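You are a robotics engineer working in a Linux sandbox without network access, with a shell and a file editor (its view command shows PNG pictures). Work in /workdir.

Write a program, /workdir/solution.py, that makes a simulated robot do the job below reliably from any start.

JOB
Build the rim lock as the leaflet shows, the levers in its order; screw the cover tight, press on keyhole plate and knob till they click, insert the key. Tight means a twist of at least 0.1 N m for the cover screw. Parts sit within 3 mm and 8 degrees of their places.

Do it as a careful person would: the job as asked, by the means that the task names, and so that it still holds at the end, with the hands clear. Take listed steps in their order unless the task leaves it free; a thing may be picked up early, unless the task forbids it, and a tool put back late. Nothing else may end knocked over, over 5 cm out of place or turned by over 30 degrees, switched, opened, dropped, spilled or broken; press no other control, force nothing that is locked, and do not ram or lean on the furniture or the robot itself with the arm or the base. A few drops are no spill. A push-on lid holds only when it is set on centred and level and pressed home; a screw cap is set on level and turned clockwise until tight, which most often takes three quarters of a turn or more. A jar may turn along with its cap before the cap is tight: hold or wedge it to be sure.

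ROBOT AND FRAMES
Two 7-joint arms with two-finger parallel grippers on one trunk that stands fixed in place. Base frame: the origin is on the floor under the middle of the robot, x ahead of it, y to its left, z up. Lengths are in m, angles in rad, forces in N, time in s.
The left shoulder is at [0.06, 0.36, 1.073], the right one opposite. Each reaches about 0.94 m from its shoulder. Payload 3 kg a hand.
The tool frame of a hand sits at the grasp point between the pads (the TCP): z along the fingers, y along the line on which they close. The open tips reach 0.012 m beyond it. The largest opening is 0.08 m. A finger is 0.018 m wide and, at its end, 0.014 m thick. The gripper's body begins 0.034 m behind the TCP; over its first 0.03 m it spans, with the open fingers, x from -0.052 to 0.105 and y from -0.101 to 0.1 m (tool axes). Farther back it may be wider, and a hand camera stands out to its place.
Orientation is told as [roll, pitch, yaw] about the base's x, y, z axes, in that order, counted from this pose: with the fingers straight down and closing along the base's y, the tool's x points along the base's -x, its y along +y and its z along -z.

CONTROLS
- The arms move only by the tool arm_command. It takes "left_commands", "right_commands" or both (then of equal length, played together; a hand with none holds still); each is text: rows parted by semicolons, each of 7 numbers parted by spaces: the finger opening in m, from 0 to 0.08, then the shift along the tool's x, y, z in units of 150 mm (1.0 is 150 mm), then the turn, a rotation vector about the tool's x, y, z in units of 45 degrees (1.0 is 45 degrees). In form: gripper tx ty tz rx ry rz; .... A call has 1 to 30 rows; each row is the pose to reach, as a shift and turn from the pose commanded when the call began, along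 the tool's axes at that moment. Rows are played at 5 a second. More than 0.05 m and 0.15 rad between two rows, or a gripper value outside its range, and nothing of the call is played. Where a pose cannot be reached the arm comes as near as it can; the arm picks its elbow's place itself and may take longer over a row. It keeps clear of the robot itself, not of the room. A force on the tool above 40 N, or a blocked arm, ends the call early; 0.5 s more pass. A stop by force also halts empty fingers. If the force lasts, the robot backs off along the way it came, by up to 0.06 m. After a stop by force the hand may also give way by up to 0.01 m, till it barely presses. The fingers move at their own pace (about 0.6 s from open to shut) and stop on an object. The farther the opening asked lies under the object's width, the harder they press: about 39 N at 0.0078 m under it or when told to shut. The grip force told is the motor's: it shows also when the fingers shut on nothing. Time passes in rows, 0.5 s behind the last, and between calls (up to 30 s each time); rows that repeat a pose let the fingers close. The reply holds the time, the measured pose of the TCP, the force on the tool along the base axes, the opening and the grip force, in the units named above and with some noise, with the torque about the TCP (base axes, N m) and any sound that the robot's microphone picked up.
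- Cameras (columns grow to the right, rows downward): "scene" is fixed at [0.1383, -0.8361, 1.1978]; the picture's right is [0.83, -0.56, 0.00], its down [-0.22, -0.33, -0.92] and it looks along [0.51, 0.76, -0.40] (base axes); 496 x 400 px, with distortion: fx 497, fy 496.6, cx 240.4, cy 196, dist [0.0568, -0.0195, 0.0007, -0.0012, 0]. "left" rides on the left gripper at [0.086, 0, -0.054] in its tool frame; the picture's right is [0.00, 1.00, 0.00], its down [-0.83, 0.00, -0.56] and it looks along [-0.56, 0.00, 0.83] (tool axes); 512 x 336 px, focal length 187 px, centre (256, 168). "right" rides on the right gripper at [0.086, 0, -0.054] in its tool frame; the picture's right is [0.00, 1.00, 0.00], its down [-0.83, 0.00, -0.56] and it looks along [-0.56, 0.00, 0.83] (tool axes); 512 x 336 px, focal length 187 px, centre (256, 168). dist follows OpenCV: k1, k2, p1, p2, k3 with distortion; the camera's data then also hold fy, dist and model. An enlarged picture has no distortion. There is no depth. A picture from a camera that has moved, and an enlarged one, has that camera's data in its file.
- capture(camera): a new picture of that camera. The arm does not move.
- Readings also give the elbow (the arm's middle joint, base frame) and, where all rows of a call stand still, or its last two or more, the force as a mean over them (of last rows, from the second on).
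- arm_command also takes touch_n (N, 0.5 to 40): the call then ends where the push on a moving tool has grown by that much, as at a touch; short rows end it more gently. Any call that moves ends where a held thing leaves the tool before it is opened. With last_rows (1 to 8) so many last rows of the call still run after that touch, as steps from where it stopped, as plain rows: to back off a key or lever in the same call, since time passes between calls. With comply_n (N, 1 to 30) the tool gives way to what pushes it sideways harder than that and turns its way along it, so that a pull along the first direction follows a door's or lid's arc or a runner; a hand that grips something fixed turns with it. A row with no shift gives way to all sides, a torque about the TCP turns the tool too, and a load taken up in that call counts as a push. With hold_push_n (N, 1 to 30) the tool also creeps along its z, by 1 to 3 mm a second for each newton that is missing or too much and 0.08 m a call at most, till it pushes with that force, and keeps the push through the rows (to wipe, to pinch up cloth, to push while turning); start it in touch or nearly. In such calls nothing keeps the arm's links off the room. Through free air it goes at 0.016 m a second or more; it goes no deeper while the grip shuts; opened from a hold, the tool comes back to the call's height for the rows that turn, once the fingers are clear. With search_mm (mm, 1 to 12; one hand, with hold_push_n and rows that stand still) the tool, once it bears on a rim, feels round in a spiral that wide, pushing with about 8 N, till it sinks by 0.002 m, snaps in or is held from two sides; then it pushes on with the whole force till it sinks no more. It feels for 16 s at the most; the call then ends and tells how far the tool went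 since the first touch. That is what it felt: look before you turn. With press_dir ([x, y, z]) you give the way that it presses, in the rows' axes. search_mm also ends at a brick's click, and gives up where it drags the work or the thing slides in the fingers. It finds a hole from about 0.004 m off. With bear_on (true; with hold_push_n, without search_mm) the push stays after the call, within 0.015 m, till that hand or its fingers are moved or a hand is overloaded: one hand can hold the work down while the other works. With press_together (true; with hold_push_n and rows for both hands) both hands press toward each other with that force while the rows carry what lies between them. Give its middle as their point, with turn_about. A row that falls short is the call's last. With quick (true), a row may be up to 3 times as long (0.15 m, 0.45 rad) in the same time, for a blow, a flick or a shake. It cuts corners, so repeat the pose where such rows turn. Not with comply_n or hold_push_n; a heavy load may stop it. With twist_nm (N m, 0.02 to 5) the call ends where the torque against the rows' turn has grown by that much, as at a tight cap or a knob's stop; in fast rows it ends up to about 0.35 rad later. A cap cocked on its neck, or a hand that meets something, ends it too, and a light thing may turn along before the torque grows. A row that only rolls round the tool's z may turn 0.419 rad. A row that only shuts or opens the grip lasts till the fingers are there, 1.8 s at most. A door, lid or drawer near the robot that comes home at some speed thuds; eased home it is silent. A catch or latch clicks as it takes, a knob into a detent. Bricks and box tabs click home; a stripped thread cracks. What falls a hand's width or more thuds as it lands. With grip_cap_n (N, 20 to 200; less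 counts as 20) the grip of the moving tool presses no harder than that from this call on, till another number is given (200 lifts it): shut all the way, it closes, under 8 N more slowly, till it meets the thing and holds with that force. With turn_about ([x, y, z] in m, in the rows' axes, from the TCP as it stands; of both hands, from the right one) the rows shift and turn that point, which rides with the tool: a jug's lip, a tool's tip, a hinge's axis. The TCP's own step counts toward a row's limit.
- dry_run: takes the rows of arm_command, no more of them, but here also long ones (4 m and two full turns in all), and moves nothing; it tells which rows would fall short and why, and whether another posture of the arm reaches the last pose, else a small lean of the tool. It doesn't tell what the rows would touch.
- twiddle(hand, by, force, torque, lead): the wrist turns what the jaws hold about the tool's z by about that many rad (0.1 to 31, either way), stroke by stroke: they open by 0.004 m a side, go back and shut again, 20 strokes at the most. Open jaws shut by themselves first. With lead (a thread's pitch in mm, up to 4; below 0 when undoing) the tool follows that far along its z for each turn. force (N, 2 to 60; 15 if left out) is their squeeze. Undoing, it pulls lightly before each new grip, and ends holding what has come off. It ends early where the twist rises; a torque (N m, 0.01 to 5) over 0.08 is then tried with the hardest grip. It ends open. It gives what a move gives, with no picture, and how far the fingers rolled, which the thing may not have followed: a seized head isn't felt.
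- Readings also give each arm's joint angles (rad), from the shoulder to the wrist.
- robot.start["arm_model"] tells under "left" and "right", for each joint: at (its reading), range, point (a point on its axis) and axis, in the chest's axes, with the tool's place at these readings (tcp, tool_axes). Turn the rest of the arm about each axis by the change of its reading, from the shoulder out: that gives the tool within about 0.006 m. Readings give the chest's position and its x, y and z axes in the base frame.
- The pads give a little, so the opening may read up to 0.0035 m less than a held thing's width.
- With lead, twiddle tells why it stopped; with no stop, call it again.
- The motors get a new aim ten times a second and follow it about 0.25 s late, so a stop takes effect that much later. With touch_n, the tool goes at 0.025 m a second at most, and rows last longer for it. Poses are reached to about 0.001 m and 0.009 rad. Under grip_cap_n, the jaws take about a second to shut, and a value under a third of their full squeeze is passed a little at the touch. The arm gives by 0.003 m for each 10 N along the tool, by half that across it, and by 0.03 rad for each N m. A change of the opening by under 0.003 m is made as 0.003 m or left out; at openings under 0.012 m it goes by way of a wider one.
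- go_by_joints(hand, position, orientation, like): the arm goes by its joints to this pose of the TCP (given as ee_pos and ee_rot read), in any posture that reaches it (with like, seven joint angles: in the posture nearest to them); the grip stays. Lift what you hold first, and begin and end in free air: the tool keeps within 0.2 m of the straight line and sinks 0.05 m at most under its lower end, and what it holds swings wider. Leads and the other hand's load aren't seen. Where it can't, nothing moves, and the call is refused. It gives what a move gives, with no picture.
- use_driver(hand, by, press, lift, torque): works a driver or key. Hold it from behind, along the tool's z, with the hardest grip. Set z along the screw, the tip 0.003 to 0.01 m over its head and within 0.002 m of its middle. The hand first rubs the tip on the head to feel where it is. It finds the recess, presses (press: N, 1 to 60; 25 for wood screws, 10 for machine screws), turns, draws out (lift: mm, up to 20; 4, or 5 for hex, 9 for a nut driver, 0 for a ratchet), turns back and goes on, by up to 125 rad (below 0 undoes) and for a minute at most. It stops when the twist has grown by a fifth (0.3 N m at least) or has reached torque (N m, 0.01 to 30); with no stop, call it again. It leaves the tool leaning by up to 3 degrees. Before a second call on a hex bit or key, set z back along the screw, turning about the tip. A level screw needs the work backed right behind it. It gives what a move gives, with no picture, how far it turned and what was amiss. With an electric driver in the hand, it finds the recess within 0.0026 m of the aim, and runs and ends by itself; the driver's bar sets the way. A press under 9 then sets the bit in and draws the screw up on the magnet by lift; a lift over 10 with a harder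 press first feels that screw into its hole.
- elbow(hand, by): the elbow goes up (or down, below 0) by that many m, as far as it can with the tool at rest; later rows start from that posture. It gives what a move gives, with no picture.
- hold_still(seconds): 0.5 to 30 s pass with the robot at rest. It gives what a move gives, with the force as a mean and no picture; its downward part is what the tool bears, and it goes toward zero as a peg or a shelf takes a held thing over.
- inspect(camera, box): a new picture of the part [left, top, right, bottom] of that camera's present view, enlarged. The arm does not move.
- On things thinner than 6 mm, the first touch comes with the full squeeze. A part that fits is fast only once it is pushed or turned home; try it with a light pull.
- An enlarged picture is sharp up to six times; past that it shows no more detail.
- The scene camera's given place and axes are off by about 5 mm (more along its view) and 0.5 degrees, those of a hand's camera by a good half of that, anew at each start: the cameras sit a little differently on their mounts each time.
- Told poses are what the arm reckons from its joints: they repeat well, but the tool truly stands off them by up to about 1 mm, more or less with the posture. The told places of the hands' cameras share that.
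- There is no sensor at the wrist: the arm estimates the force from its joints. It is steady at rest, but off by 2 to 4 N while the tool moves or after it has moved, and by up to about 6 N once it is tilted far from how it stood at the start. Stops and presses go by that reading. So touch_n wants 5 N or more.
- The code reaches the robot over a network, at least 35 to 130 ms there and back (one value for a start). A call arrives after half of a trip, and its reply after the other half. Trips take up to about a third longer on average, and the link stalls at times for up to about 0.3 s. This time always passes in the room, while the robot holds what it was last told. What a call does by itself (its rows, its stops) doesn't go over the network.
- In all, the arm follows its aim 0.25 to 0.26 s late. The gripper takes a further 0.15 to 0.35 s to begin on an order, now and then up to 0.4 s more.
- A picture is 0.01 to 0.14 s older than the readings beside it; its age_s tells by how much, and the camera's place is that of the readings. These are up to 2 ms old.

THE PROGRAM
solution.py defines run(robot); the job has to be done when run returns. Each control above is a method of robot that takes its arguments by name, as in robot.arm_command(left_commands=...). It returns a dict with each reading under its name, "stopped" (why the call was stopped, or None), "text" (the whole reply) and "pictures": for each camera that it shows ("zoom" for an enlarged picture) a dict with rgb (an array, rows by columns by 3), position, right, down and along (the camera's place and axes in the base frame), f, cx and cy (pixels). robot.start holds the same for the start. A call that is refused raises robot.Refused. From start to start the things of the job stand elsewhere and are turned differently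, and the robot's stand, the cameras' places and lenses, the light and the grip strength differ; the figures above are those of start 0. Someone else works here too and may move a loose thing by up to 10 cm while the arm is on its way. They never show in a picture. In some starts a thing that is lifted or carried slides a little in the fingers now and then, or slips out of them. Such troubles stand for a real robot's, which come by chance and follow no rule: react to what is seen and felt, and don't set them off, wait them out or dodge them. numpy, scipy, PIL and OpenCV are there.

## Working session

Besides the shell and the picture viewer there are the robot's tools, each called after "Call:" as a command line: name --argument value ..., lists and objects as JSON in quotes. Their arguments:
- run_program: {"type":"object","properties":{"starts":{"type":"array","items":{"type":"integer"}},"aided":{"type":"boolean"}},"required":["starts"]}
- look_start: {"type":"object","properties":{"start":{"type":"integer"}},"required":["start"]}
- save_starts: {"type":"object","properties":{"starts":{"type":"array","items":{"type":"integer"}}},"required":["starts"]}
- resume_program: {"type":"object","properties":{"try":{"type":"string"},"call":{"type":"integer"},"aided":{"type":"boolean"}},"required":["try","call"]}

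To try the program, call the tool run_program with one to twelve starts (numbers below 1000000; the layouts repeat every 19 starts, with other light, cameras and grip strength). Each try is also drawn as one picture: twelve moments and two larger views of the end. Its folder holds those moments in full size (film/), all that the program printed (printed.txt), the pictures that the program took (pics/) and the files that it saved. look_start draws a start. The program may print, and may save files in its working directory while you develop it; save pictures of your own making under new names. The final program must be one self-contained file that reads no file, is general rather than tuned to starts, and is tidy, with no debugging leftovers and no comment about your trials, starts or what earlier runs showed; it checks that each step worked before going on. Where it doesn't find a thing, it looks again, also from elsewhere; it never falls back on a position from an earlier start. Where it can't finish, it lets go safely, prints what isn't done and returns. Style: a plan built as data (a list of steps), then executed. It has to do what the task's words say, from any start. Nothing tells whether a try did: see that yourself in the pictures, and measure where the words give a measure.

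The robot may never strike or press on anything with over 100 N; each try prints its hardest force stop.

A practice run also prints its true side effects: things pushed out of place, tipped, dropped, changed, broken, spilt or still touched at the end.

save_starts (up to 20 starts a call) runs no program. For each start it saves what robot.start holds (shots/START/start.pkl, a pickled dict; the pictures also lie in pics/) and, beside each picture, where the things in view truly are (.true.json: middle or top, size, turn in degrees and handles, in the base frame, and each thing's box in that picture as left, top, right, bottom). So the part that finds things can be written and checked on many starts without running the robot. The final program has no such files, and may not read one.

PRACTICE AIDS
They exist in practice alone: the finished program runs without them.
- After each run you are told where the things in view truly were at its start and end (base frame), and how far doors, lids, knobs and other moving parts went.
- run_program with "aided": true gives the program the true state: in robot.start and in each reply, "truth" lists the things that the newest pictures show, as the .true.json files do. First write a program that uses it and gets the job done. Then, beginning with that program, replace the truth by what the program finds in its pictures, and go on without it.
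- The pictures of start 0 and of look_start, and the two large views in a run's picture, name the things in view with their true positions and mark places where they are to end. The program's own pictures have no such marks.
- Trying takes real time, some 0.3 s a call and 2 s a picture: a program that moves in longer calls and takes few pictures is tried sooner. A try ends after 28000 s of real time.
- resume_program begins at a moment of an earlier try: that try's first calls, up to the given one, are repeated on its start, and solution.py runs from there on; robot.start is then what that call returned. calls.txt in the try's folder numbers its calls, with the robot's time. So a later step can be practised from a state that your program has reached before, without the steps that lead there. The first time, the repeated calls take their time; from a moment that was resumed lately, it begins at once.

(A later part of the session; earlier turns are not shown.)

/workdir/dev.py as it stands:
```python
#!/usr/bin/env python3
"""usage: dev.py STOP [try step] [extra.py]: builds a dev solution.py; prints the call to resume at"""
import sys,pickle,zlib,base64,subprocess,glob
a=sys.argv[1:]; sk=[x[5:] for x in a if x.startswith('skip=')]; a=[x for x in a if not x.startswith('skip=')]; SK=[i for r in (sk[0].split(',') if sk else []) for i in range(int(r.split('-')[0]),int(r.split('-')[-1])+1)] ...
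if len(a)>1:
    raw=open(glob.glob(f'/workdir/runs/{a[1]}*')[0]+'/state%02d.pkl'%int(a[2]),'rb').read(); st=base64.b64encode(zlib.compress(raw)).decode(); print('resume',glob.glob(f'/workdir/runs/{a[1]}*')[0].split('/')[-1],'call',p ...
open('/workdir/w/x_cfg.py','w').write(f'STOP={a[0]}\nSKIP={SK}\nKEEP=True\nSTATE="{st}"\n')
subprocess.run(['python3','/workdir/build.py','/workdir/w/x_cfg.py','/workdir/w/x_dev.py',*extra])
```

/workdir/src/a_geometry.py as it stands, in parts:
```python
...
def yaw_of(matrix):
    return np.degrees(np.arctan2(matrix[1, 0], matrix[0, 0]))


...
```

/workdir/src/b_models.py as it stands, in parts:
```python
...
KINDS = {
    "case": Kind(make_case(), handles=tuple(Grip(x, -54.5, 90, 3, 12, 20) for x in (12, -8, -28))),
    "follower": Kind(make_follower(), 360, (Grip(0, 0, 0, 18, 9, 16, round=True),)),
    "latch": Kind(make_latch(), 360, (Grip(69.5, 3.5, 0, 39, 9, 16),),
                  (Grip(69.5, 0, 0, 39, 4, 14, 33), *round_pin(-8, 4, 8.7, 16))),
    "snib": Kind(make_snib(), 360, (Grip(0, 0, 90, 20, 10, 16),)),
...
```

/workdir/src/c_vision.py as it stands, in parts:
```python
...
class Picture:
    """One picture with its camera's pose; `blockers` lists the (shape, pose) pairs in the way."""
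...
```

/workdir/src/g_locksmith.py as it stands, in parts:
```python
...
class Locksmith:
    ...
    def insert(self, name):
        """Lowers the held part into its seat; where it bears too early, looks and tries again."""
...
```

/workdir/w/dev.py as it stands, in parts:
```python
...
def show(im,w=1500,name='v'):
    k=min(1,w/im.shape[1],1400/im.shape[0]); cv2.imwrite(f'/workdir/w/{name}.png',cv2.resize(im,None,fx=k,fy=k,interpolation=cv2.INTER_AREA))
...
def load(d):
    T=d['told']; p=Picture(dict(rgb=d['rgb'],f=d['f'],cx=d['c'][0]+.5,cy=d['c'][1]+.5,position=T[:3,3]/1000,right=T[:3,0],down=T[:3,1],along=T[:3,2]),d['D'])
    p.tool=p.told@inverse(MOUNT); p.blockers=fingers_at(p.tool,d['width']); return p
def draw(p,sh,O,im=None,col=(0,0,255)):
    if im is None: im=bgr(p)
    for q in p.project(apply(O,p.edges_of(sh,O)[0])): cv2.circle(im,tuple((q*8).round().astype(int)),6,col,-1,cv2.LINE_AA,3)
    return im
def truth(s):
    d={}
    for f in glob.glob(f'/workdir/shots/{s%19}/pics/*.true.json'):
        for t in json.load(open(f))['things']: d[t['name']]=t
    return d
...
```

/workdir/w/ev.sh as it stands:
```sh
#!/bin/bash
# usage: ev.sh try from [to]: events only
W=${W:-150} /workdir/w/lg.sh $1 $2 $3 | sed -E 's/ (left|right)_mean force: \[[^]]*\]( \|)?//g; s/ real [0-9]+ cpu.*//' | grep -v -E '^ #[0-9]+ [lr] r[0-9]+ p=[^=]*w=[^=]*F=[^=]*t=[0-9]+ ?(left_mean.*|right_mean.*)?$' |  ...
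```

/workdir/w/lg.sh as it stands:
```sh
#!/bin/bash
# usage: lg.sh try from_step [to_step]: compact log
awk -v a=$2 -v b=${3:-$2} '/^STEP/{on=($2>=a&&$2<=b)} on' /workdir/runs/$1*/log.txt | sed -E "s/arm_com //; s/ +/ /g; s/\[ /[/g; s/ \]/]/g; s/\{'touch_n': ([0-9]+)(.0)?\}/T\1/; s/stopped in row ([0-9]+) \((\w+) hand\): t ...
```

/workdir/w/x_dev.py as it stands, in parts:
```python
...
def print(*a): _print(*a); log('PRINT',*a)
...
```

```bash
cd /workdir && W=210 w/lg.sh 030_start23 10 | head -22; grep -n "TRUE.*lever" runs/030_start23/log.txt | head -30; cat w/fits.py; ls runs/030_start23 | head -5; ls runs/030_start23/pics | wc -l
```

```text
STEP 10 fit lever 1 real 577 cpu 46 {'arm_command': 439, 'inspect': 76, 'capture': 6}
 #274 r r20 p=[619.6 -327.4 930.2] w=12.6 F=[-0.4 2.6 1.2] t=419 
 #275 r r2 p=[619.6 -327.4 930.2] w=12.6 F=[-0.4 2.7 1.5] t=420
 #276 l r14 p=[701.1 148. 799.1] w=80.0 F=[-1.4 0.4 0.1] t=424 
 #277 l r1 p=[701.1 147.7 799.4] w=38.4 F=[-0.6 0.2 0.3] t=425
 fit64 check lever p=[695.36 168.52 756.08] yaw -80.0 tilt 0.1 share 0.78 n 289 d0=[-0.61 -1.2 0.09] [0. 0.07 0.51]
 #279 l r3 p=[700.2 148. 783.7] w=38.4 F=[-1.2 0.1 -0.5] t=427 
 #280 l r9 T7 p=[700.3 147.8 770.1] w=38.4 F=[0.2 0.8 -0.9] t=429 
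 TRUE red lever [699. 140. 757.] -79.0 0
 #281 l r1 p=[700.3 147.8 771.] w=0.0 F=[-2.2 0.8 1.4] t=431
 TRUE red lever [688. 138. 757.] -81.0 0
 #282 l r1 p=[700.5 147.9 771.1] w=37.8 F=[-1. 0.7 2.5] t=432
 #283 l r2 p=[700.3 147.9 800.] w=38.0 F=[-1.6 1.3 -1.] t=433 
PRINT fit lever 1: the fingers did not shut on the red lever
 #284 l r20 p=[637. 110.6 956.2] w=38.0 F=[0.1 0.6 -0.8] t=438 
 #285 l r4 p=[633.3 107.6 956.1] w=38.0 F=[0.2 1.3 -0.7] t=439
 #286 l r1 p=[633.3 107.6 956.1] w=79.6 F=[0.1 1.1 -0.6] t=441
 #294 l r14 p=[638.2 183.8 956.4] w=79.6 F=[-0.9 0.1 -0.4] t=446 
 fit65 spot tray p=[692.79 192.94 739.71] yaw 100.2 tilt 0.2 share 0.75 n 271 d0=[0.02 -0.17 -0.29] [0.12 -0.1 0.08]
 fit66 spot tray p=[692.79 192.94 739.71] yaw 100.2 tilt 0.2 share 0.75 n 271 d0=[0.03 -0.17 -0.29] [0.12 -0.1 0.08]
 fit67 spot tray p=[688.51 217.2 739.57] yaw 100.0 tilt 0.4 share 0.48 n 188 d0=[-0.1 -0.2 -0.43] [0.14 0.33 -0.04]
 fit68 spot tray p=[690.2 208.63 739.13] yaw 100.1 tilt 0.0 share 0.48 n 189 d0=[0.13 -0.39 -0.87] [-0.06 0. 0.01]
5:    TRUE red lever [702. 142. 757.] -80.0 0
6:    TRUE yellow lever [740. 254. 757.] -80.0 0
7:    TRUE green lever [645. 131. 757.] -80.0 0
8:    TRUE blue lever [683. 244. 757.] -80.0 0
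9:    TRUE white lever [759. 152. 757.] -80.0 0
299:    TRUE red lever [699. 140. 757.] -79.0 0
301:    TRUE red lever [688. 138. 757.] -81.0 0
395:    TRUE red lever [692. 139. 757.] -82.0 0
397:    TRUE red lever [679. 137. 757.] -82.0 0
578:    TRUE yellow lever [744. 254. 757.] -80.0 0
645:    TRUE yellow lever [749. 255. 757.] -81.0 0
647:    TRUE yellow lever [732. 252. 757.] -80.0 0
from dev import *
rows=[[]]
for n in sys.argv[2:]:
    P,d=loadfit(sys.argv[1],int(n))
    for p in P:
        im=draw(p,shape_of(d['name']),d['pose']); im=cv2.resize(im,(int(336*im.shape[1]/im.shape[0]),336),interpolation=cv2.INTER_AREA)
        cv2.putText(im,n,(4,16),0,.55,(0,255,255),1)
        if sum(i.shape[1] for i in rows[-1])+im.shape[1]>1560: rows.append([])
        rows[-1].append(im)
show(pad([pad(x,1) for x in rows if x],0),1560)
calls.txt
film
film.png
fit001.pkl
fit002.pkl
544
```

```bash
cd /workdir && X="spot" w/ev.sh 030_start21 23 | head -48; grep -n -E "PRINT|left the tool" runs/030_start2*/log.txt | cut -c1-150 | head -60
```

```text
STEP 23 fit the rose
 fit184 check rose p=[641.26 255.54 748.48] yaw -0.2 tilt 0.1 share 0.98 n 153 d0=[0.52 0.87 0.49] [-0.08 -0.11 -0.]
 #679 l r9 T7 p=[639.4 256. 762.5] w=46.0 F=[0.3 0.6 1.5] t=1683
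 TRUE brass rose [680. 37. 760.] -116.0 2
 TRUE brass rose [680. 38. 760.] -117.0 7
 #682 l r6 T7 p=[679.5 39. 769.5] w=32.8 F=[-1.8 -1. 0.7] t=1689 TOUCH@4
 TRUE brass rose [678. 37. 758.] -118.0 22
 fit185 check rose p=[680.48 40.7 740.03] yaw 30.0 tilt 0.0 share 0.43 n 87 d0=[0.77 0.36 0.03] [0.01 -0.01 -0.]
 #689 r r3 p=[680.1 40.6 768.4] w=45.6 F=[-1.2 0.4 1.5] t=1703 stopped in row 3 (right hand): the force on the tool passed its limit at 40 N (the read
 #690 r r9 T7 p=[680.2 40.6 768.4] w=45.6 F=[-0.4 0.8 0.2] t=1705 TOUCH@3
PRINT fit the rose: the fingers met something on their way to the rose
 fit196 check rose p=[677.5 35.08 753.92] yaw 0.7 tilt 1.3 share 0.45 n 89 d0=[0.26 0.25 -0.01] [0.01 -0.01 0.]
 #713 r r9 T7 p=[677.9 34.6 767.8] w=45.6 F=[-0.5 0. 3.1] t=1726
 TRUE brass rose [786. -43. 804.] -124.0 19
 fit199 in_hand rose p=[784.87 -43.11 800.54] yaw -35.3 tilt 1.5 share 0.38 n 85 d0=[0.07 0.06 0.11] [1.3 0.02 0.]
 fit200 in_hand rose p=[784.87 -43.11 800.54] yaw -35.3 tilt 1.5 share 0.38 n 85 d0=[0.07 0.06 0.11] [1.3 0.02 0.]
 TRUE brass rose [679. 35. 765.] -118.0 20
 TRUE brass rose [679. 35. 758.] -118.0 20
 #724 r r6 T7 p=[679. 34.1 768.1] w=32.0 F=[-0.5 -1.1 3.9] t=1746
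PRINT fit the rose: the rose was not in the hand as it was taken
 fit201 check rose p=[678.61 34.94 753.88] yaw -29.3 tilt 1.3 share 0.46 n 91 d0=[1.03 0.42 -0.04] [-0.01 0.02 -0.]
 #732 r r9 T7 p=[679.8 34.2 767.9] w=47.0 F=[1.5 0.4 2.6] t=1757
 TRUE brass rose [786. -43. 802.] -124.0 19
 fit204 in_hand rose p=[785.26 -42.53 800.01] yaw -35.2 tilt 0.1 share 0.35 n 79 d0=[-0.28 -0.05 -0.02] [0.27 0.01 -0.]
 fit205 in_hand rose p=[785.26 -42.53 800.01] yaw -35.2 tilt 0.1 share 0.35 n 79 d0=[-0.28 -0.05 -0.02] [0.27 0.01 -0.]
 TRUE brass rose [679. 34. 764.] -118.0 20
 TRUE brass rose [679. 34. 758.] -118.0 20
 #742 r r6 T7 p=[679.2 34.3 767.9] w=32.0 F=[-0.7 -0.5 5.] t=1776
PRINT fit the rose: the rose was not in the hand as it was taken
 fit206 check rose p=[678.8 33.31 753.88] yaw -29.3 tilt 1.3 share 0.51 n 100 d0=[0.97 -1.32 0.04] [-0. -0. 0.]
 #750 r r9 T7 p=[679.2 32.3 767.9] w=47.0 F=[0.6 -0.6 2.3] t=1788
 TRUE brass rose [787. -42. 803.] -123.0 18
 fit209 in_hand rose p=[786.07 -42.48 799.92] yaw -35.1 tilt 1.0 share 0.44 n 100 d0=[0.08 0.46 -0.26] [1.28 -0.02 -0.]
 fit210 in_hand rose p=[786.07 -42.48 799.92] yaw -35.1 tilt 1.0 share 0.44 n 100 d0=[0.08 0.46 -0.26] [1.28 -0.02 -0.]
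 fit211 line_up spindle p=[785.62 -42.57 745.44] yaw -172.0 tilt 0.2 share 0.78 n 28 d0=[0.08 0.18 -0.01] [-0.09 0.14 0.08]
 TRUE brass rose [786. -43. 800.] -124.0 17
 #760 r r18 T7 p=[786.4 -42.6 811.3] w=32.0 F=[0.1 0.2 -0.4] t=1802 TOUCH@5
 TRUE brass rose [786. -42. 804.] -124.0 15
 fit214 in_hand rose p=[785.5 -42.33 800.91] yaw -35.3 tilt 0.1 share 0.40 n 93 d0=[-0.06 0.37 -0.02] [0.51 -0.02 0.]
 fit215 in_hand rose p=[785.5 -42.33 800.91] yaw -35.3 tilt 0.1 share 0.40 n 93 d0=[-0.06 0.37 -0.02] [0.51 -0.02 0.]
 fit216 line_up spindle p=[785.12 -43.12 745.26] yaw -171.9 tilt 0.1 share 0.67 n 29 d0=[0.43 0.31 -0.05] [-0.06 0.09 0.05]
 TRUE brass rose [786. -43. 801.] -124.0 15
 TRUE brass rose [786. -44. 789.] -124.0 15
 #767 r r18 T7 p=[785.7 -44. 799.9] w=32.0 F=[0. -0.6 0.8] t=1810 TOUCH@11
 TRUE square spindle [786. -43. 785.] 7.0 1
 TRUE brass rose [786. -44. 803.] -124.0 15
 fit219 in_hand rose p=[785.01 -43.39 799.85] yaw -35.1 tilt 0.5 share 0.39 n 91 d0=[-0.02 0.33 -0.33] [0.66 0.01 -0.]
 fit220 in_hand rose p=[785.01 -43.39 799.85] yaw -35.1 tilt 0.5 share 0.39 n 91 d0=[-0.02 0.33 -0.33] [0.66 0.01 -0.]
runs/030_start20/log.txt:96:  #87 arm_com l rows=20  p=[822.1 245.7 797.9] w=0.0 F=[1.  1.6 1.6] t=135 stopped in row 4 (left hand): the held thing le
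runs/030_start20/log.txt:97:PRINT fit the latch: the latch slipped out of the left hand
runs/030_start20/log.txt:101:PRINT fit the latch: the latch is not where it was
runs/030_start20/log.txt:115:PRINT fit the latch: the latch was not found
runs/030_start20/log.txt:128:PRINT fit the latch: the latch was not found
runs/030_start20/log.txt:141:PRINT fit the latch: the latch was not found
runs/030_start20/log.txt:154:PRINT fit the latch: the latch was not found
runs/030_start20/log.txt:167:PRINT fit the latch: the latch was not found
runs/030_start20/log.txt:168:PRINT FAILED 5
runs/030_start21/log.txt:114:PRINT fit the latch: the latch is not where it was
runs/030_start21/log.txt:605:PRINT tighten the first screw: the first screw did not get tight
runs/030_start21/log.txt:753:PRINT fit the rose: the fingers met something on their way to the rose
runs/030_start21/log.txt:789:PRINT fit the rose: the rose was not in the hand as it was taken
runs/030_start21/log.txt:811:PRINT fit the rose: the rose was not in the hand as it was taken
runs/030_start21/log.txt:865:PRINT fit the rose: the right arm was stopped on its way
runs/030_start21/log.txt:872:PRINT fit the rose: the lock is not where it was
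runs/030_start21/log.txt:876:PRINT fit the rose: the left arm was stopped on its way
runs/030_start21/log.txt:879:PRINT fit the rose: the right arm was stopped on its way
runs/030_start21/log.txt:880:PRINT FAILED 23
runs/030_start21/log.txt:884:PRINT the right arm was stopped on its way
runs/030_start21/log.txt:890:PRINT fit the key: the lock is not where it was
runs/030_start21/log.txt:917:PRINT fit the key: the right arm was stopped on its way
runs/030_start21/log.txt:928:PRINT fit the key: the right arm was stopped on its way
runs/030_start21/log.txt:939:PRINT fit the key: the right arm was stopped on its way
runs/030_start21/log.txt:950:PRINT fit the key: the right arm was stopped on its way
runs/030_start21/log.txt:961:PRINT fit the key: the right arm was stopped on its way
runs/030_start21/log.txt:972:PRINT fit the key: the right arm was stopped on its way
runs/030_start21/log.txt:973:PRINT FAILED 24
runs/030_start21/log.txt:975:PRINT while standing back: the right arm was stopped on its way
runs/030_start22/log.txt:225:  #203 arm_com r rows=10  p=[ 721.6 -134.7  800.7] w=5.5 F=[-2.7  0.6  0.2] t=316 stopped in row 7 (right hand): the held
runs/030_start22/log.txt:226:PRINT fit the bolt: the bolt slipped out of the right hand
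runs/030_start22/log.txt:230:PRINT fit the bolt: the bolt is not where it was
runs/030_start22/log.txt:744:PRINT fit the key: the key does not sit right
runs/030_start22/log.txt:814:PRINT fit the knob: the knob does not sit right
runs/030_start23/log.txt:122:PRINT fit the latch: the latch is not where it was
runs/030_start23/log.txt:304:PRINT fit lever 1: the fingers did not shut on the red lever
runs/030_start23/log.txt:332:PRINT fit lever 1: no way to take the red lever
runs/030_start23/log.txt:365:PRINT fit lever 1: the fingers did not shut on the red lever
runs/030_start23/log.txt:400:PRINT fit lever 1: the fingers did not shut on the red lever
runs/030_start23/log.txt:424:PRINT fit lever 1: no way to take the red lever
runs/030_start23/log.txt:447:PRINT fit lever 1: no way to take the red lever
runs/030_start23/log.txt:470:PRINT fit lever 1: no way to take the red lever
runs/030_start23/log.txt:471:PRINT FAILED 10
runs/030_start23/log.txt:482:PRINT fit lever 2: the fingers did not shut on the yellow lever
runs/030_start23/log.txt:515:PRINT fit lever 2: the fingers did not shut on the yellow lever
runs/030_start23/log.txt:548:PRINT fit lever 2: the fingers did not shut on the yellow lever
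runs/030_start23/log.txt:582:PRINT fit lever 2: the fingers did not shut on the yellow lever
runs/030_start23/log.txt:615:PRINT fit lever 2: the fingers did not shut on the yellow lever
runs/030_start23/log.txt:650:PRINT fit lever 2: the fingers did not shut on the yellow lever
runs/030_start23/log.txt:674:PRINT fit lever 2: no way to take the yellow lever
runs/030_start23/log.txt:675:PRINT FAILED 11
```

```bash
cd /workdir && grep -n "TRUE" runs/030_start21/log.txt | grep -E "rose|screwdriver|tray|mat|case|rack" | head -20; W=200 w/lg.sh 030_start21 23 | sed -n 1,20p; python3 w/fits.py 030_start21 184 185 196; cat w/dev.py | head -60
```

```text
3:    TRUE rim lock case [799. -84. 758.] -80.0 0
17:    TRUE brass rose [641. 255. 752.] -101.0 0
55:    TRUE rim lock case [ 758. -100.  758.] -80.0 0
739:    TRUE brass rose [680.  37. 760.] -116.0 2
741:    TRUE brass rose [680.  38. 760.] -117.0 7
743:    TRUE brass rose [678.  37. 758.] -118.0 22
773:    TRUE brass rose [786. -43. 804.] -124.0 19
782:    TRUE brass rose [679.  35. 765.] -118.0 20
784:    TRUE brass rose [679.  35. 758.] -118.0 20
796:    TRUE brass rose [786. -43. 802.] -124.0 19
804:    TRUE brass rose [679.  34. 764.] -118.0 20
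806:    TRUE brass rose [679.  34. 758.] -118.0 20
818:    TRUE brass rose [787. -42. 803.] -123.0 18
826:    TRUE brass rose [786. -43. 800.] -124.0 17
830:    TRUE brass rose [786. -42. 804.] -124.0 15
837:    TRUE brass rose [786. -43. 801.] -124.0 15
839:    TRUE brass rose [786. -44. 789.] -124.0 15
842:    TRUE brass rose [786. -44. 803.] -124.0 15
849:    TRUE rim lock case [711. -35. 758.] -36.0 0
863:    TRUE brass rose [686.  35. 800.] -119.0 1
STEP 23 fit the rose real 4447 cpu 110 {'arm_command': 1243, 'inspect': 200, 'capture': 4, 'twiddle': 2885}
 #673 r r20 p=[664. -238.2 929.3] w=28.6 F=[-0.3 -0.5 -0.3] t=1671
 #674 r r15 p=[620.7 -330.3 929.5] w=28.6 F=[-0.1 1. -0.1] t=1675
 #675 l r12 p=[639.1 254.4 791.8] w=80.0 F=[-1. 0.7 0.5] t=1678
 #676 l r1 p=[639.1 254.4 791.9] w=46.0 F=[-1. 0.8 0.5] t=1679
 fit184 check rose p=[641.26 255.54 748.48] yaw -0.2 tilt 0.1 share 0.98 n 153 d0=[0.52 0.87 0.49] [-0.08 -0.11 -0.]
 #678 l r3 p=[639.8 256.3 776.] w=46.0 F=[-1.2 1.3 1.] t=1681
 #679 l r9 T7 p=[639.4 256. 762.5] w=46.0 F=[0.3 0.6 1.5] t=1683
 #680 l r1 p=[639.3 256. 762.7] w=32.8 F=[0. 0.5 1.8] t=1685
 TRUE brass rose [680. 37. 760.] -116.0 2
 #681 l r11 p=[679.5 38.8 770.2] w=32.8 F=[-4.6 1.3 15.] t=1688
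 TRUE brass rose [680. 38. 760.] -117.0 7
 #682 l r6 T7 p=[679.5 39. 769.5] w=32.8 F=[-1.8 -1. 0.7] t=1689 TOUCH@4
 TRUE brass rose [678. 37. 758.] -118.0 22
 #683 l r1 p=[678.2 40.7 768.6] w=40.8 F=[-1.2 0.1 -0.6] t=1691
 #684 l r5 p=[678.7 40.7 799.1] w=40.8 F=[0.2 0.5 -0.5] t=1692
 #685 l r17 p=[618.8 331.1 931.1] w=40.8 F=[-0.5 -0.7 0.] t=1696
 #686 r r18 p=[679.8 38.7 781.1] w=28.6 F=[0.4 -0.6 1.1] t=1701
 #687 r r1 p=[679.8 38.6 781.] w=45.6 F=[0.5 -0.5 1.1] t=1702
 fit185 check rose p=[680.48 40.7 740.03] yaw 30.0 tilt 0.0 share 0.43 n 87 d0=[0.77 0.36 0.03] [0.01 -0.01 -0.]
import sys,pickle,json,glob,time; sys.path.insert(0,'/workdir/src')
from h_plan import *
np.set_printoptions(suppress=True,linewidth=170,precision=2)
def pad(L,ax):
    m=max(i.shape[1-ax] for i in L)
    return np.concatenate([np.pad(i,[(0,m-i.shape[0]) if ax==1 else (0,0),(0,m-i.shape[1]) if ax==0 else (0,0),(0,0)]) for i in L],ax)
def show(im,w=1500,name='v'):
    k=min(1,w/im.shape[1],1400/im.shape[0]); cv2.imwrite(f'/workdir/w/{name}.png',cv2.resize(im,None,fx=k,fy=k,interpolation=cv2.INTER_AREA))
def bgr(p): return np.ascontiguousarray((255*(p.rgb[:,:,::-1]/255.)**0.75).astype(np.uint8))
def load(d):
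    T=d['told']; p=Picture(dict(rgb=d['rgb'],f=d['f'],cx=d['c'][0]+.5,cy=d['c'][1]+.5,position=T[:3,3]/1000,right=T[:3,0],down=T[:3,1],along=T[:3,2]),d['D'])
    p.tool=p.told@inverse(MOUNT); p.blockers=fingers_at(p.tool,d['width']); return p
def draw(p,sh,O,im=None,col=(0,0,255)):
    if im is None: im=bgr(p)
    for q in p.project(apply(O,p.edges_of(sh,O)[0])): cv2.circle(im,tuple((q*8).round().astype(int)),6,col,-1,cv2.LINE_AA,3)
    return im
def truth(s):
    d={}
    for f in glob.glob(f'/workdir/shots/{s%19}/pics/*.true.json'):
        for t in json.load(open(f))['things']: d[t['name']]=t
    return d
def loadfit(r,n):
    d=pickle.load(open(rundir(r)+'/fit%03d.pkl'%n,'rb')); P=[]
    for q in d['pics']:
        T=q['camera']; p=Picture(dict(rgb=cv2.imdecode(q['rgb'],1),f=q['f'],cx=q['c'][0]+.5,cy=q['c'][1]+.5,position=T[:3,3]/1000,right=T[:3,0],down=T[:3,1],along=T[:3,2]))
        p.blockers=[({'PALM':PALM,'FINGER':FINGER,'closed':CLOSED_CASE.shape}.get(n) or KINDS[n].shape,T) for n,T in q['blockers']]; P.append(p)
    return P,d
def rundir(r):
    r=str(r); return glob.glob(f'/workdir/runs/{r}_*')[0] if '_' not in r and len(r)==3 else glob.glob(f'/workdir/runs/{r}*')[0]
def shape_of(n): return CLOSED_CASE.shape if n=='closed' else next(k.shape for m,k in KINDS.items() if m.endswith(n))
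```

View /workdir/w/v.png

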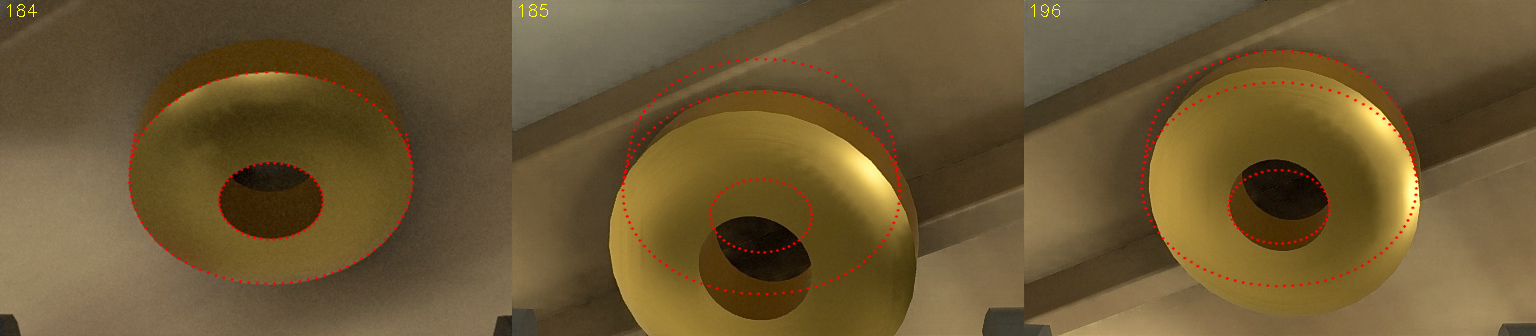

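```bash
cd /workdir && sed -n 1,36p runs/030_start21/log.txt | cut -c1-170; ls runs/030_start21/film; python3 - <<'E'
import pickle,numpy as np,sys
sys.path.insert(0,'w'); from dev import *
for s in (1,23):
    st=pickle.load(open('runs/030_start21/state%02d.pkl'%s,'rb'))
    print({k:(v[:3,3].round(),round(yaw_of(v))) for k,v in st['loose'].items() if k in('tray','mat','rack','case','screwdriver','rose')})
E
```

```text
BEGIN 13:26:59
STEP 0 find the parts real 0 cpu 1 {}
    TRUE rim lock case [799. -84. 758.] -80.0 0
    TRUE dead bolt [840. 127. 750.] -102.0 0
    TRUE red lever [673. 142. 757.] -101.0 0
    TRUE yellow lever [750. 233. 757.] -101.0 0
    TRUE green lever [616. 154. 757.] -101.0 0
    TRUE blue lever [694. 244. 757.] -101.0 0
    TRUE white lever [730. 131. 757.] -101.0 0
    TRUE bevelled latch [916. 222. 749.] -80.0 0
    TRUE brass follower [809. 383. 750.] -62.0 0
    TRUE latch spring [ 862. -264.  759.] -92.0 0
    TRUE copper link [ 817. -288.  758.] -92.0 0
    TRUE snib slide [ 860. -320.  758.] -92.0 0
    TRUE black lock cover [ 691. -456.  746.] -102.0 0
    TRUE square spindle [ 696. -248.  773.] -92.0 0
    TRUE brass rose [641. 255. 752.] -101.0 0
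    TRUE long door key [ 696. -320.  786.] -92.0 3
  #1 arm_com l rows=6  p=[ 680.7  235.1 1040.5] w=80.0 F=[-1.3  0.9 -0.6] t=2 
  #2 arm_com r rows=5  p=[ 679.6 -235.1 1039.3] w=80.0 F=[ 0.4 -1.3  0. ] t=4 
  #3 arm_com l rows=2  p=[ 680.6  235.1 1040.1] w=80.0 F=[-0.4  0.3 -0.1] t=5 left_mean force: [-0.35, 0.25, -0.05] | right_mean force: [-0.29, -0.81, 0.13]
  fit1 calibrate FINGER p=[ 3.2  -0.63  0.14] yaw 0.0 tilt 0.1 share 0.85 n 381 d0=[0.2  0.37 0.14] [ 0.05 -0.    0.02]
  #6 arm_com l rows=2  p=[ 679.4  235.4 1041.2] w=80.0 F=[-0.7  0.5 -0.3] t=6 
  #14 arm_com r rows=2  p=[ 679.6 -235.3 1039.8] w=80.0 F=[-0.1 -0.8  0. ] t=16 left_mean force: [-0.7, 0.47, -0.45] | right_mean force: [-0.15, -0.84, 0.0]
  fit2 calibrate FINGER p=[-2.94 -2.15  4.78] yaw 0.1 tilt 0.0 share 0.91 n 399 d0=[ 0.06 -0.15 -0.22] [0.   0.01 0.09]
  #17 arm_com r rows=2  p=[ 680.6 -235.7 1039.8] w=80.0 F=[-0.2 -0.9  0.3] t=18 
STEP 1 read the leaflet real 43 cpu 16 {'arm_command': 9, 'inspect': 8, 'capture': 2}
  #25 arm_com l rows=4  p=[ 619.2  330.5 1000.8] w=80.0 F=[-0.8  0.3  0.8] t=27 
  #26 arm_com r rows=6  p=[ 720.8  -69.8 1090.9] w=80.0 F=[ 3.5 -1.1 -0.7] t=29 
  fit3 read_leaflet leaflet p=[ 954.2  -128.61  748.98] yaw 6.9 tilt 0.1 share 0.87 n 573 d0=[ 1.12 -0.74  0.58] [-0.07 -0.01  0.41]
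STEP 2 draw the rack into reach real 53 cpu 17 {'arm_command': 15, 'inspect': 10, 'capture': 3}
  #32 arm_com l rows=7  p=[619.1 329.6 930.8] w=80.0 F=[-0.4  0.9 -0.8] t=32 
  #33 arm_com r rows=20  p=[ 635.9 -282.7 1090.2] w=80.0 F=[-0.3 -0.5 -1. ] t=37 
  #34 arm_com r rows=9  p=[ 636.4 -282.8  793.5] w=80.0 F=[ 0.  -0.3  0. ] t=40 
  #35 arm_com r rows=1  p=[ 636.5 -282.9  793.7] w=35.6 F=[ 0.1 -0.2 -0.1] t=41 left_mean force: [-0.62, 0.14, 0.3] | right_mean force: [0.15, -0.21, -0.04]
  fit4 check rack p=[ 816.85 -287.43  740.08] yaw -92.0 tilt 0.1 share 0.92 n 278 d0=[-1.58  0.38  0.12] [-0.02  0.04  0.09]
00_0s.png
01_56s.png
02_102s.png
03_151s.png
04_243s.png
05_386s.png
06_595s.png
07_776s.png
08_1059s.png
09_1305s.png
10_1618s.png
11_1983s.png
{'tray': (array([683., 193., 740.]), 78), 'rose': (array([641., 255., 748.]), 0), 'case': (array([799., -85., 743.]), -80), 'mat': (array([798., -87., 740.]), 100), 'rack': (array([ 816., -289.,  740.]), -92), 'screwdriver': (array([613., -84., 740.]), 78)}
{'tray': (array([683., 193., 740.]), 78), 'rose': (array([641., 255., 748.]), 0), 'case': (array([755., -99., 742.]), -80), 'mat': (array([798., -87., 740.]), 100), 'rack': (array([ 789., -291.,  741.]), -92), 'screwdriver': (array([613., -84., 740.]), 78)}
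```

View /workdir/runs/030_start21/film.png

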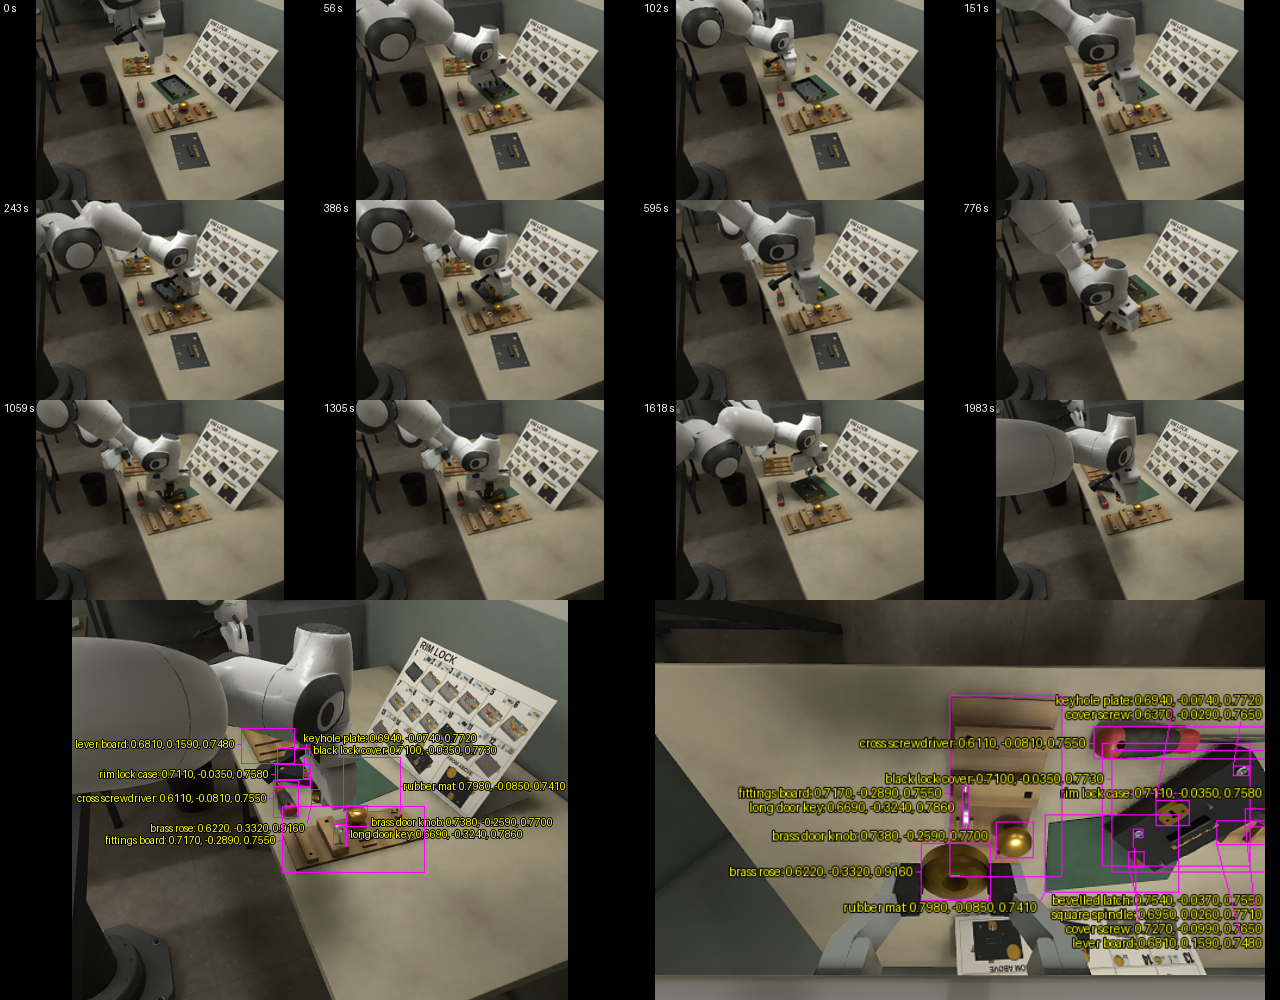

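```bash
cd /workdir && python3 - <<'E'
import sys; sys.path.insert(0,'w'); from dev import *
for s in range(19):
    t=truth(s)
    print(s,[(k,t[k]['centre'],t[k].get('size'),t[k]['yaw']) for k in t if 'lever board' in k], t['brass rose']['centre'] if 'brass rose' in t else '')
print(list(truth(2)))
E
ls runs/030_start21/pics | head -30 | tr '\n' ' '
```

```text
0 [] [0.646, 0.261, 0.752]
1 [] [0.628, 0.261, 0.752]
2 [] [0.641, 0.255, 0.752]
3 [] [0.645, 0.245, 0.752]
4 [] [0.63, 0.234, 0.752]
5 [] [0.641, 0.256, 0.752]
6 [] [0.647, 0.271, 0.752]
7 [] [0.626, 0.24, 0.752]
8 [] [0.633, 0.239, 0.752]
9 [] [0.657, 0.235, 0.752]
10 [] [0.651, 0.241, 0.752]
11 [] [0.624, 0.269, 0.752]
12 [] [0.623, 0.266, 0.752]
13 [] [0.627, 0.242, 0.752]
14 [] [0.605, 0.22, 0.752]
15 [] [0.618, 0.255, 0.752]
16 [] [0.598, 0.259, 0.752]
17 [] [0.604, 0.214, 0.752]
18 [] [0.62, 0.263, 0.752]
['rim lock case', 'dead bolt', 'red lever', 'yellow lever', 'green lever', 'blue lever', 'white lever', 'bevelled latch', 'brass follower', 'latch spring', 'copper link', 'snib slide', 'black lock cover', 'square spindle', 'brass rose', 'long door key']
000_left.json 000_left.png 000_right.json 000_right.png 000_scene.json 000_scene.png 004_zoom.json 004_zoom.png 005_zoom.json 005_zoom.png 008_left.json 008_left.png 009_zoom.json 009_zoom.png 010_zoom.json 010_zoom.png 011_zoom.json 011_zoom.png 012_zoom.json 012_zoom.png 013_zoom.json 013_zoom.png 014_zoom.json 014_zoom.png 017_zoom.json 017_zoom.png 018_zoom.json 018_zoom.png 020_right.json 020_right.png 
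```

```bash
cd /workdir && python3 - <<'E'
import sys; sys.path.insert(0,'w'); from dev import *
R='runs/030_start21/'
def pic(n):
    f=glob.glob(R+'pics/%03d_*.json'%n)[0]; d=json.load(open(f)); d['rgb']=cv2.imread(f[:-4]+'png')[:,:,::-1]; return d
d=pic(8); print({k:v for k,v in d.items() if k!='rgb'})
st=pickle.load(open(R+'state01.pkl','rb'))
p=Picture(d,st['arms'][0]['correction'])
im=draw(p,KINDS['tray'].shape,st['loose']['tray'])
im=cv2.resize(im,None,fx=2,fy=2)
a=[cv2.imread(R+'pics/%03d_zoom.png'%n) for n in (9,10,11,12,13,14)]
show(pad([im,pad([np.hstack(a[0::2]),np.hstack(a[1::2])],0)],0),1400)
E
```

```text
{'position': [0.5944, 0.2356, 1.0941], 'right': [0.0011, 1.0, -0.0001], 'down': [0.8272, -0.0009, 0.5619], 'along': [0.5619, -0.0006, -0.8272], 'f': 186.7, 'cx': 256.0, 'cy': 168.0, 'age_s': 0.028}
```

View /workdir/w/v.png

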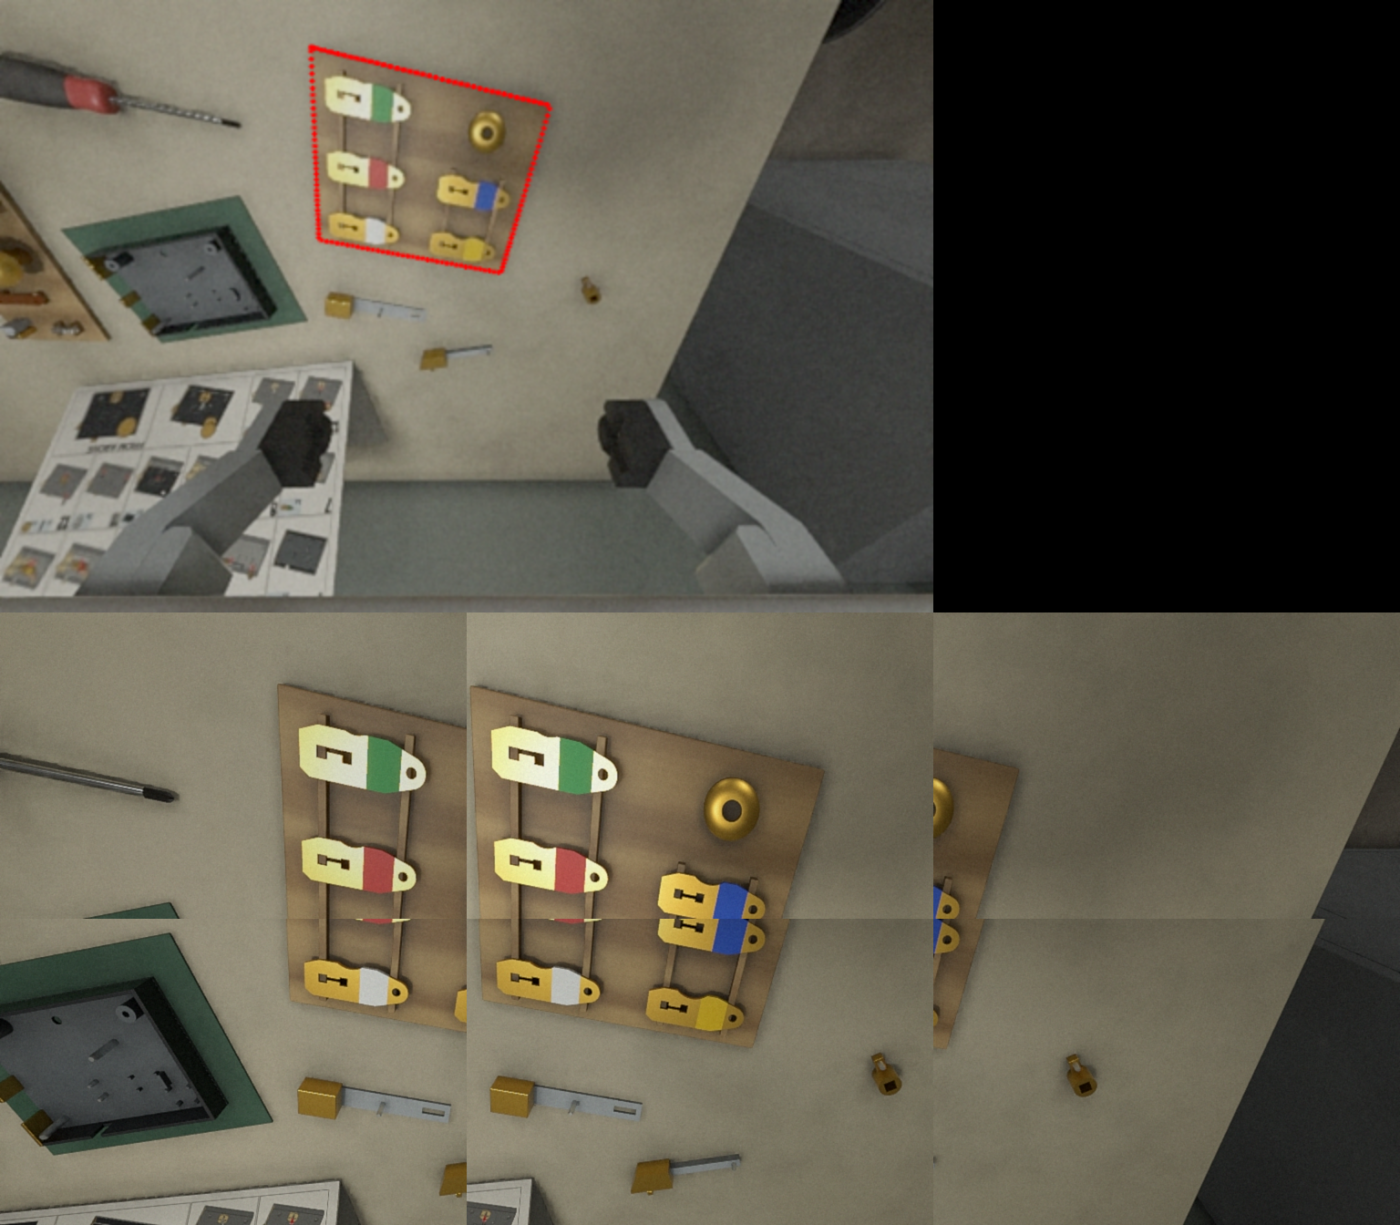

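```bash
cd /workdir && python3 - <<'E'
import sys; sys.path.insert(0,'w'); from dev import *
a=cv2.imread('runs/003_start0/leaf.png'); print(a.shape)
h,w=a.shape[:2]
show(a,1400)
E
```

```text
(1296, 1992, 3)
```

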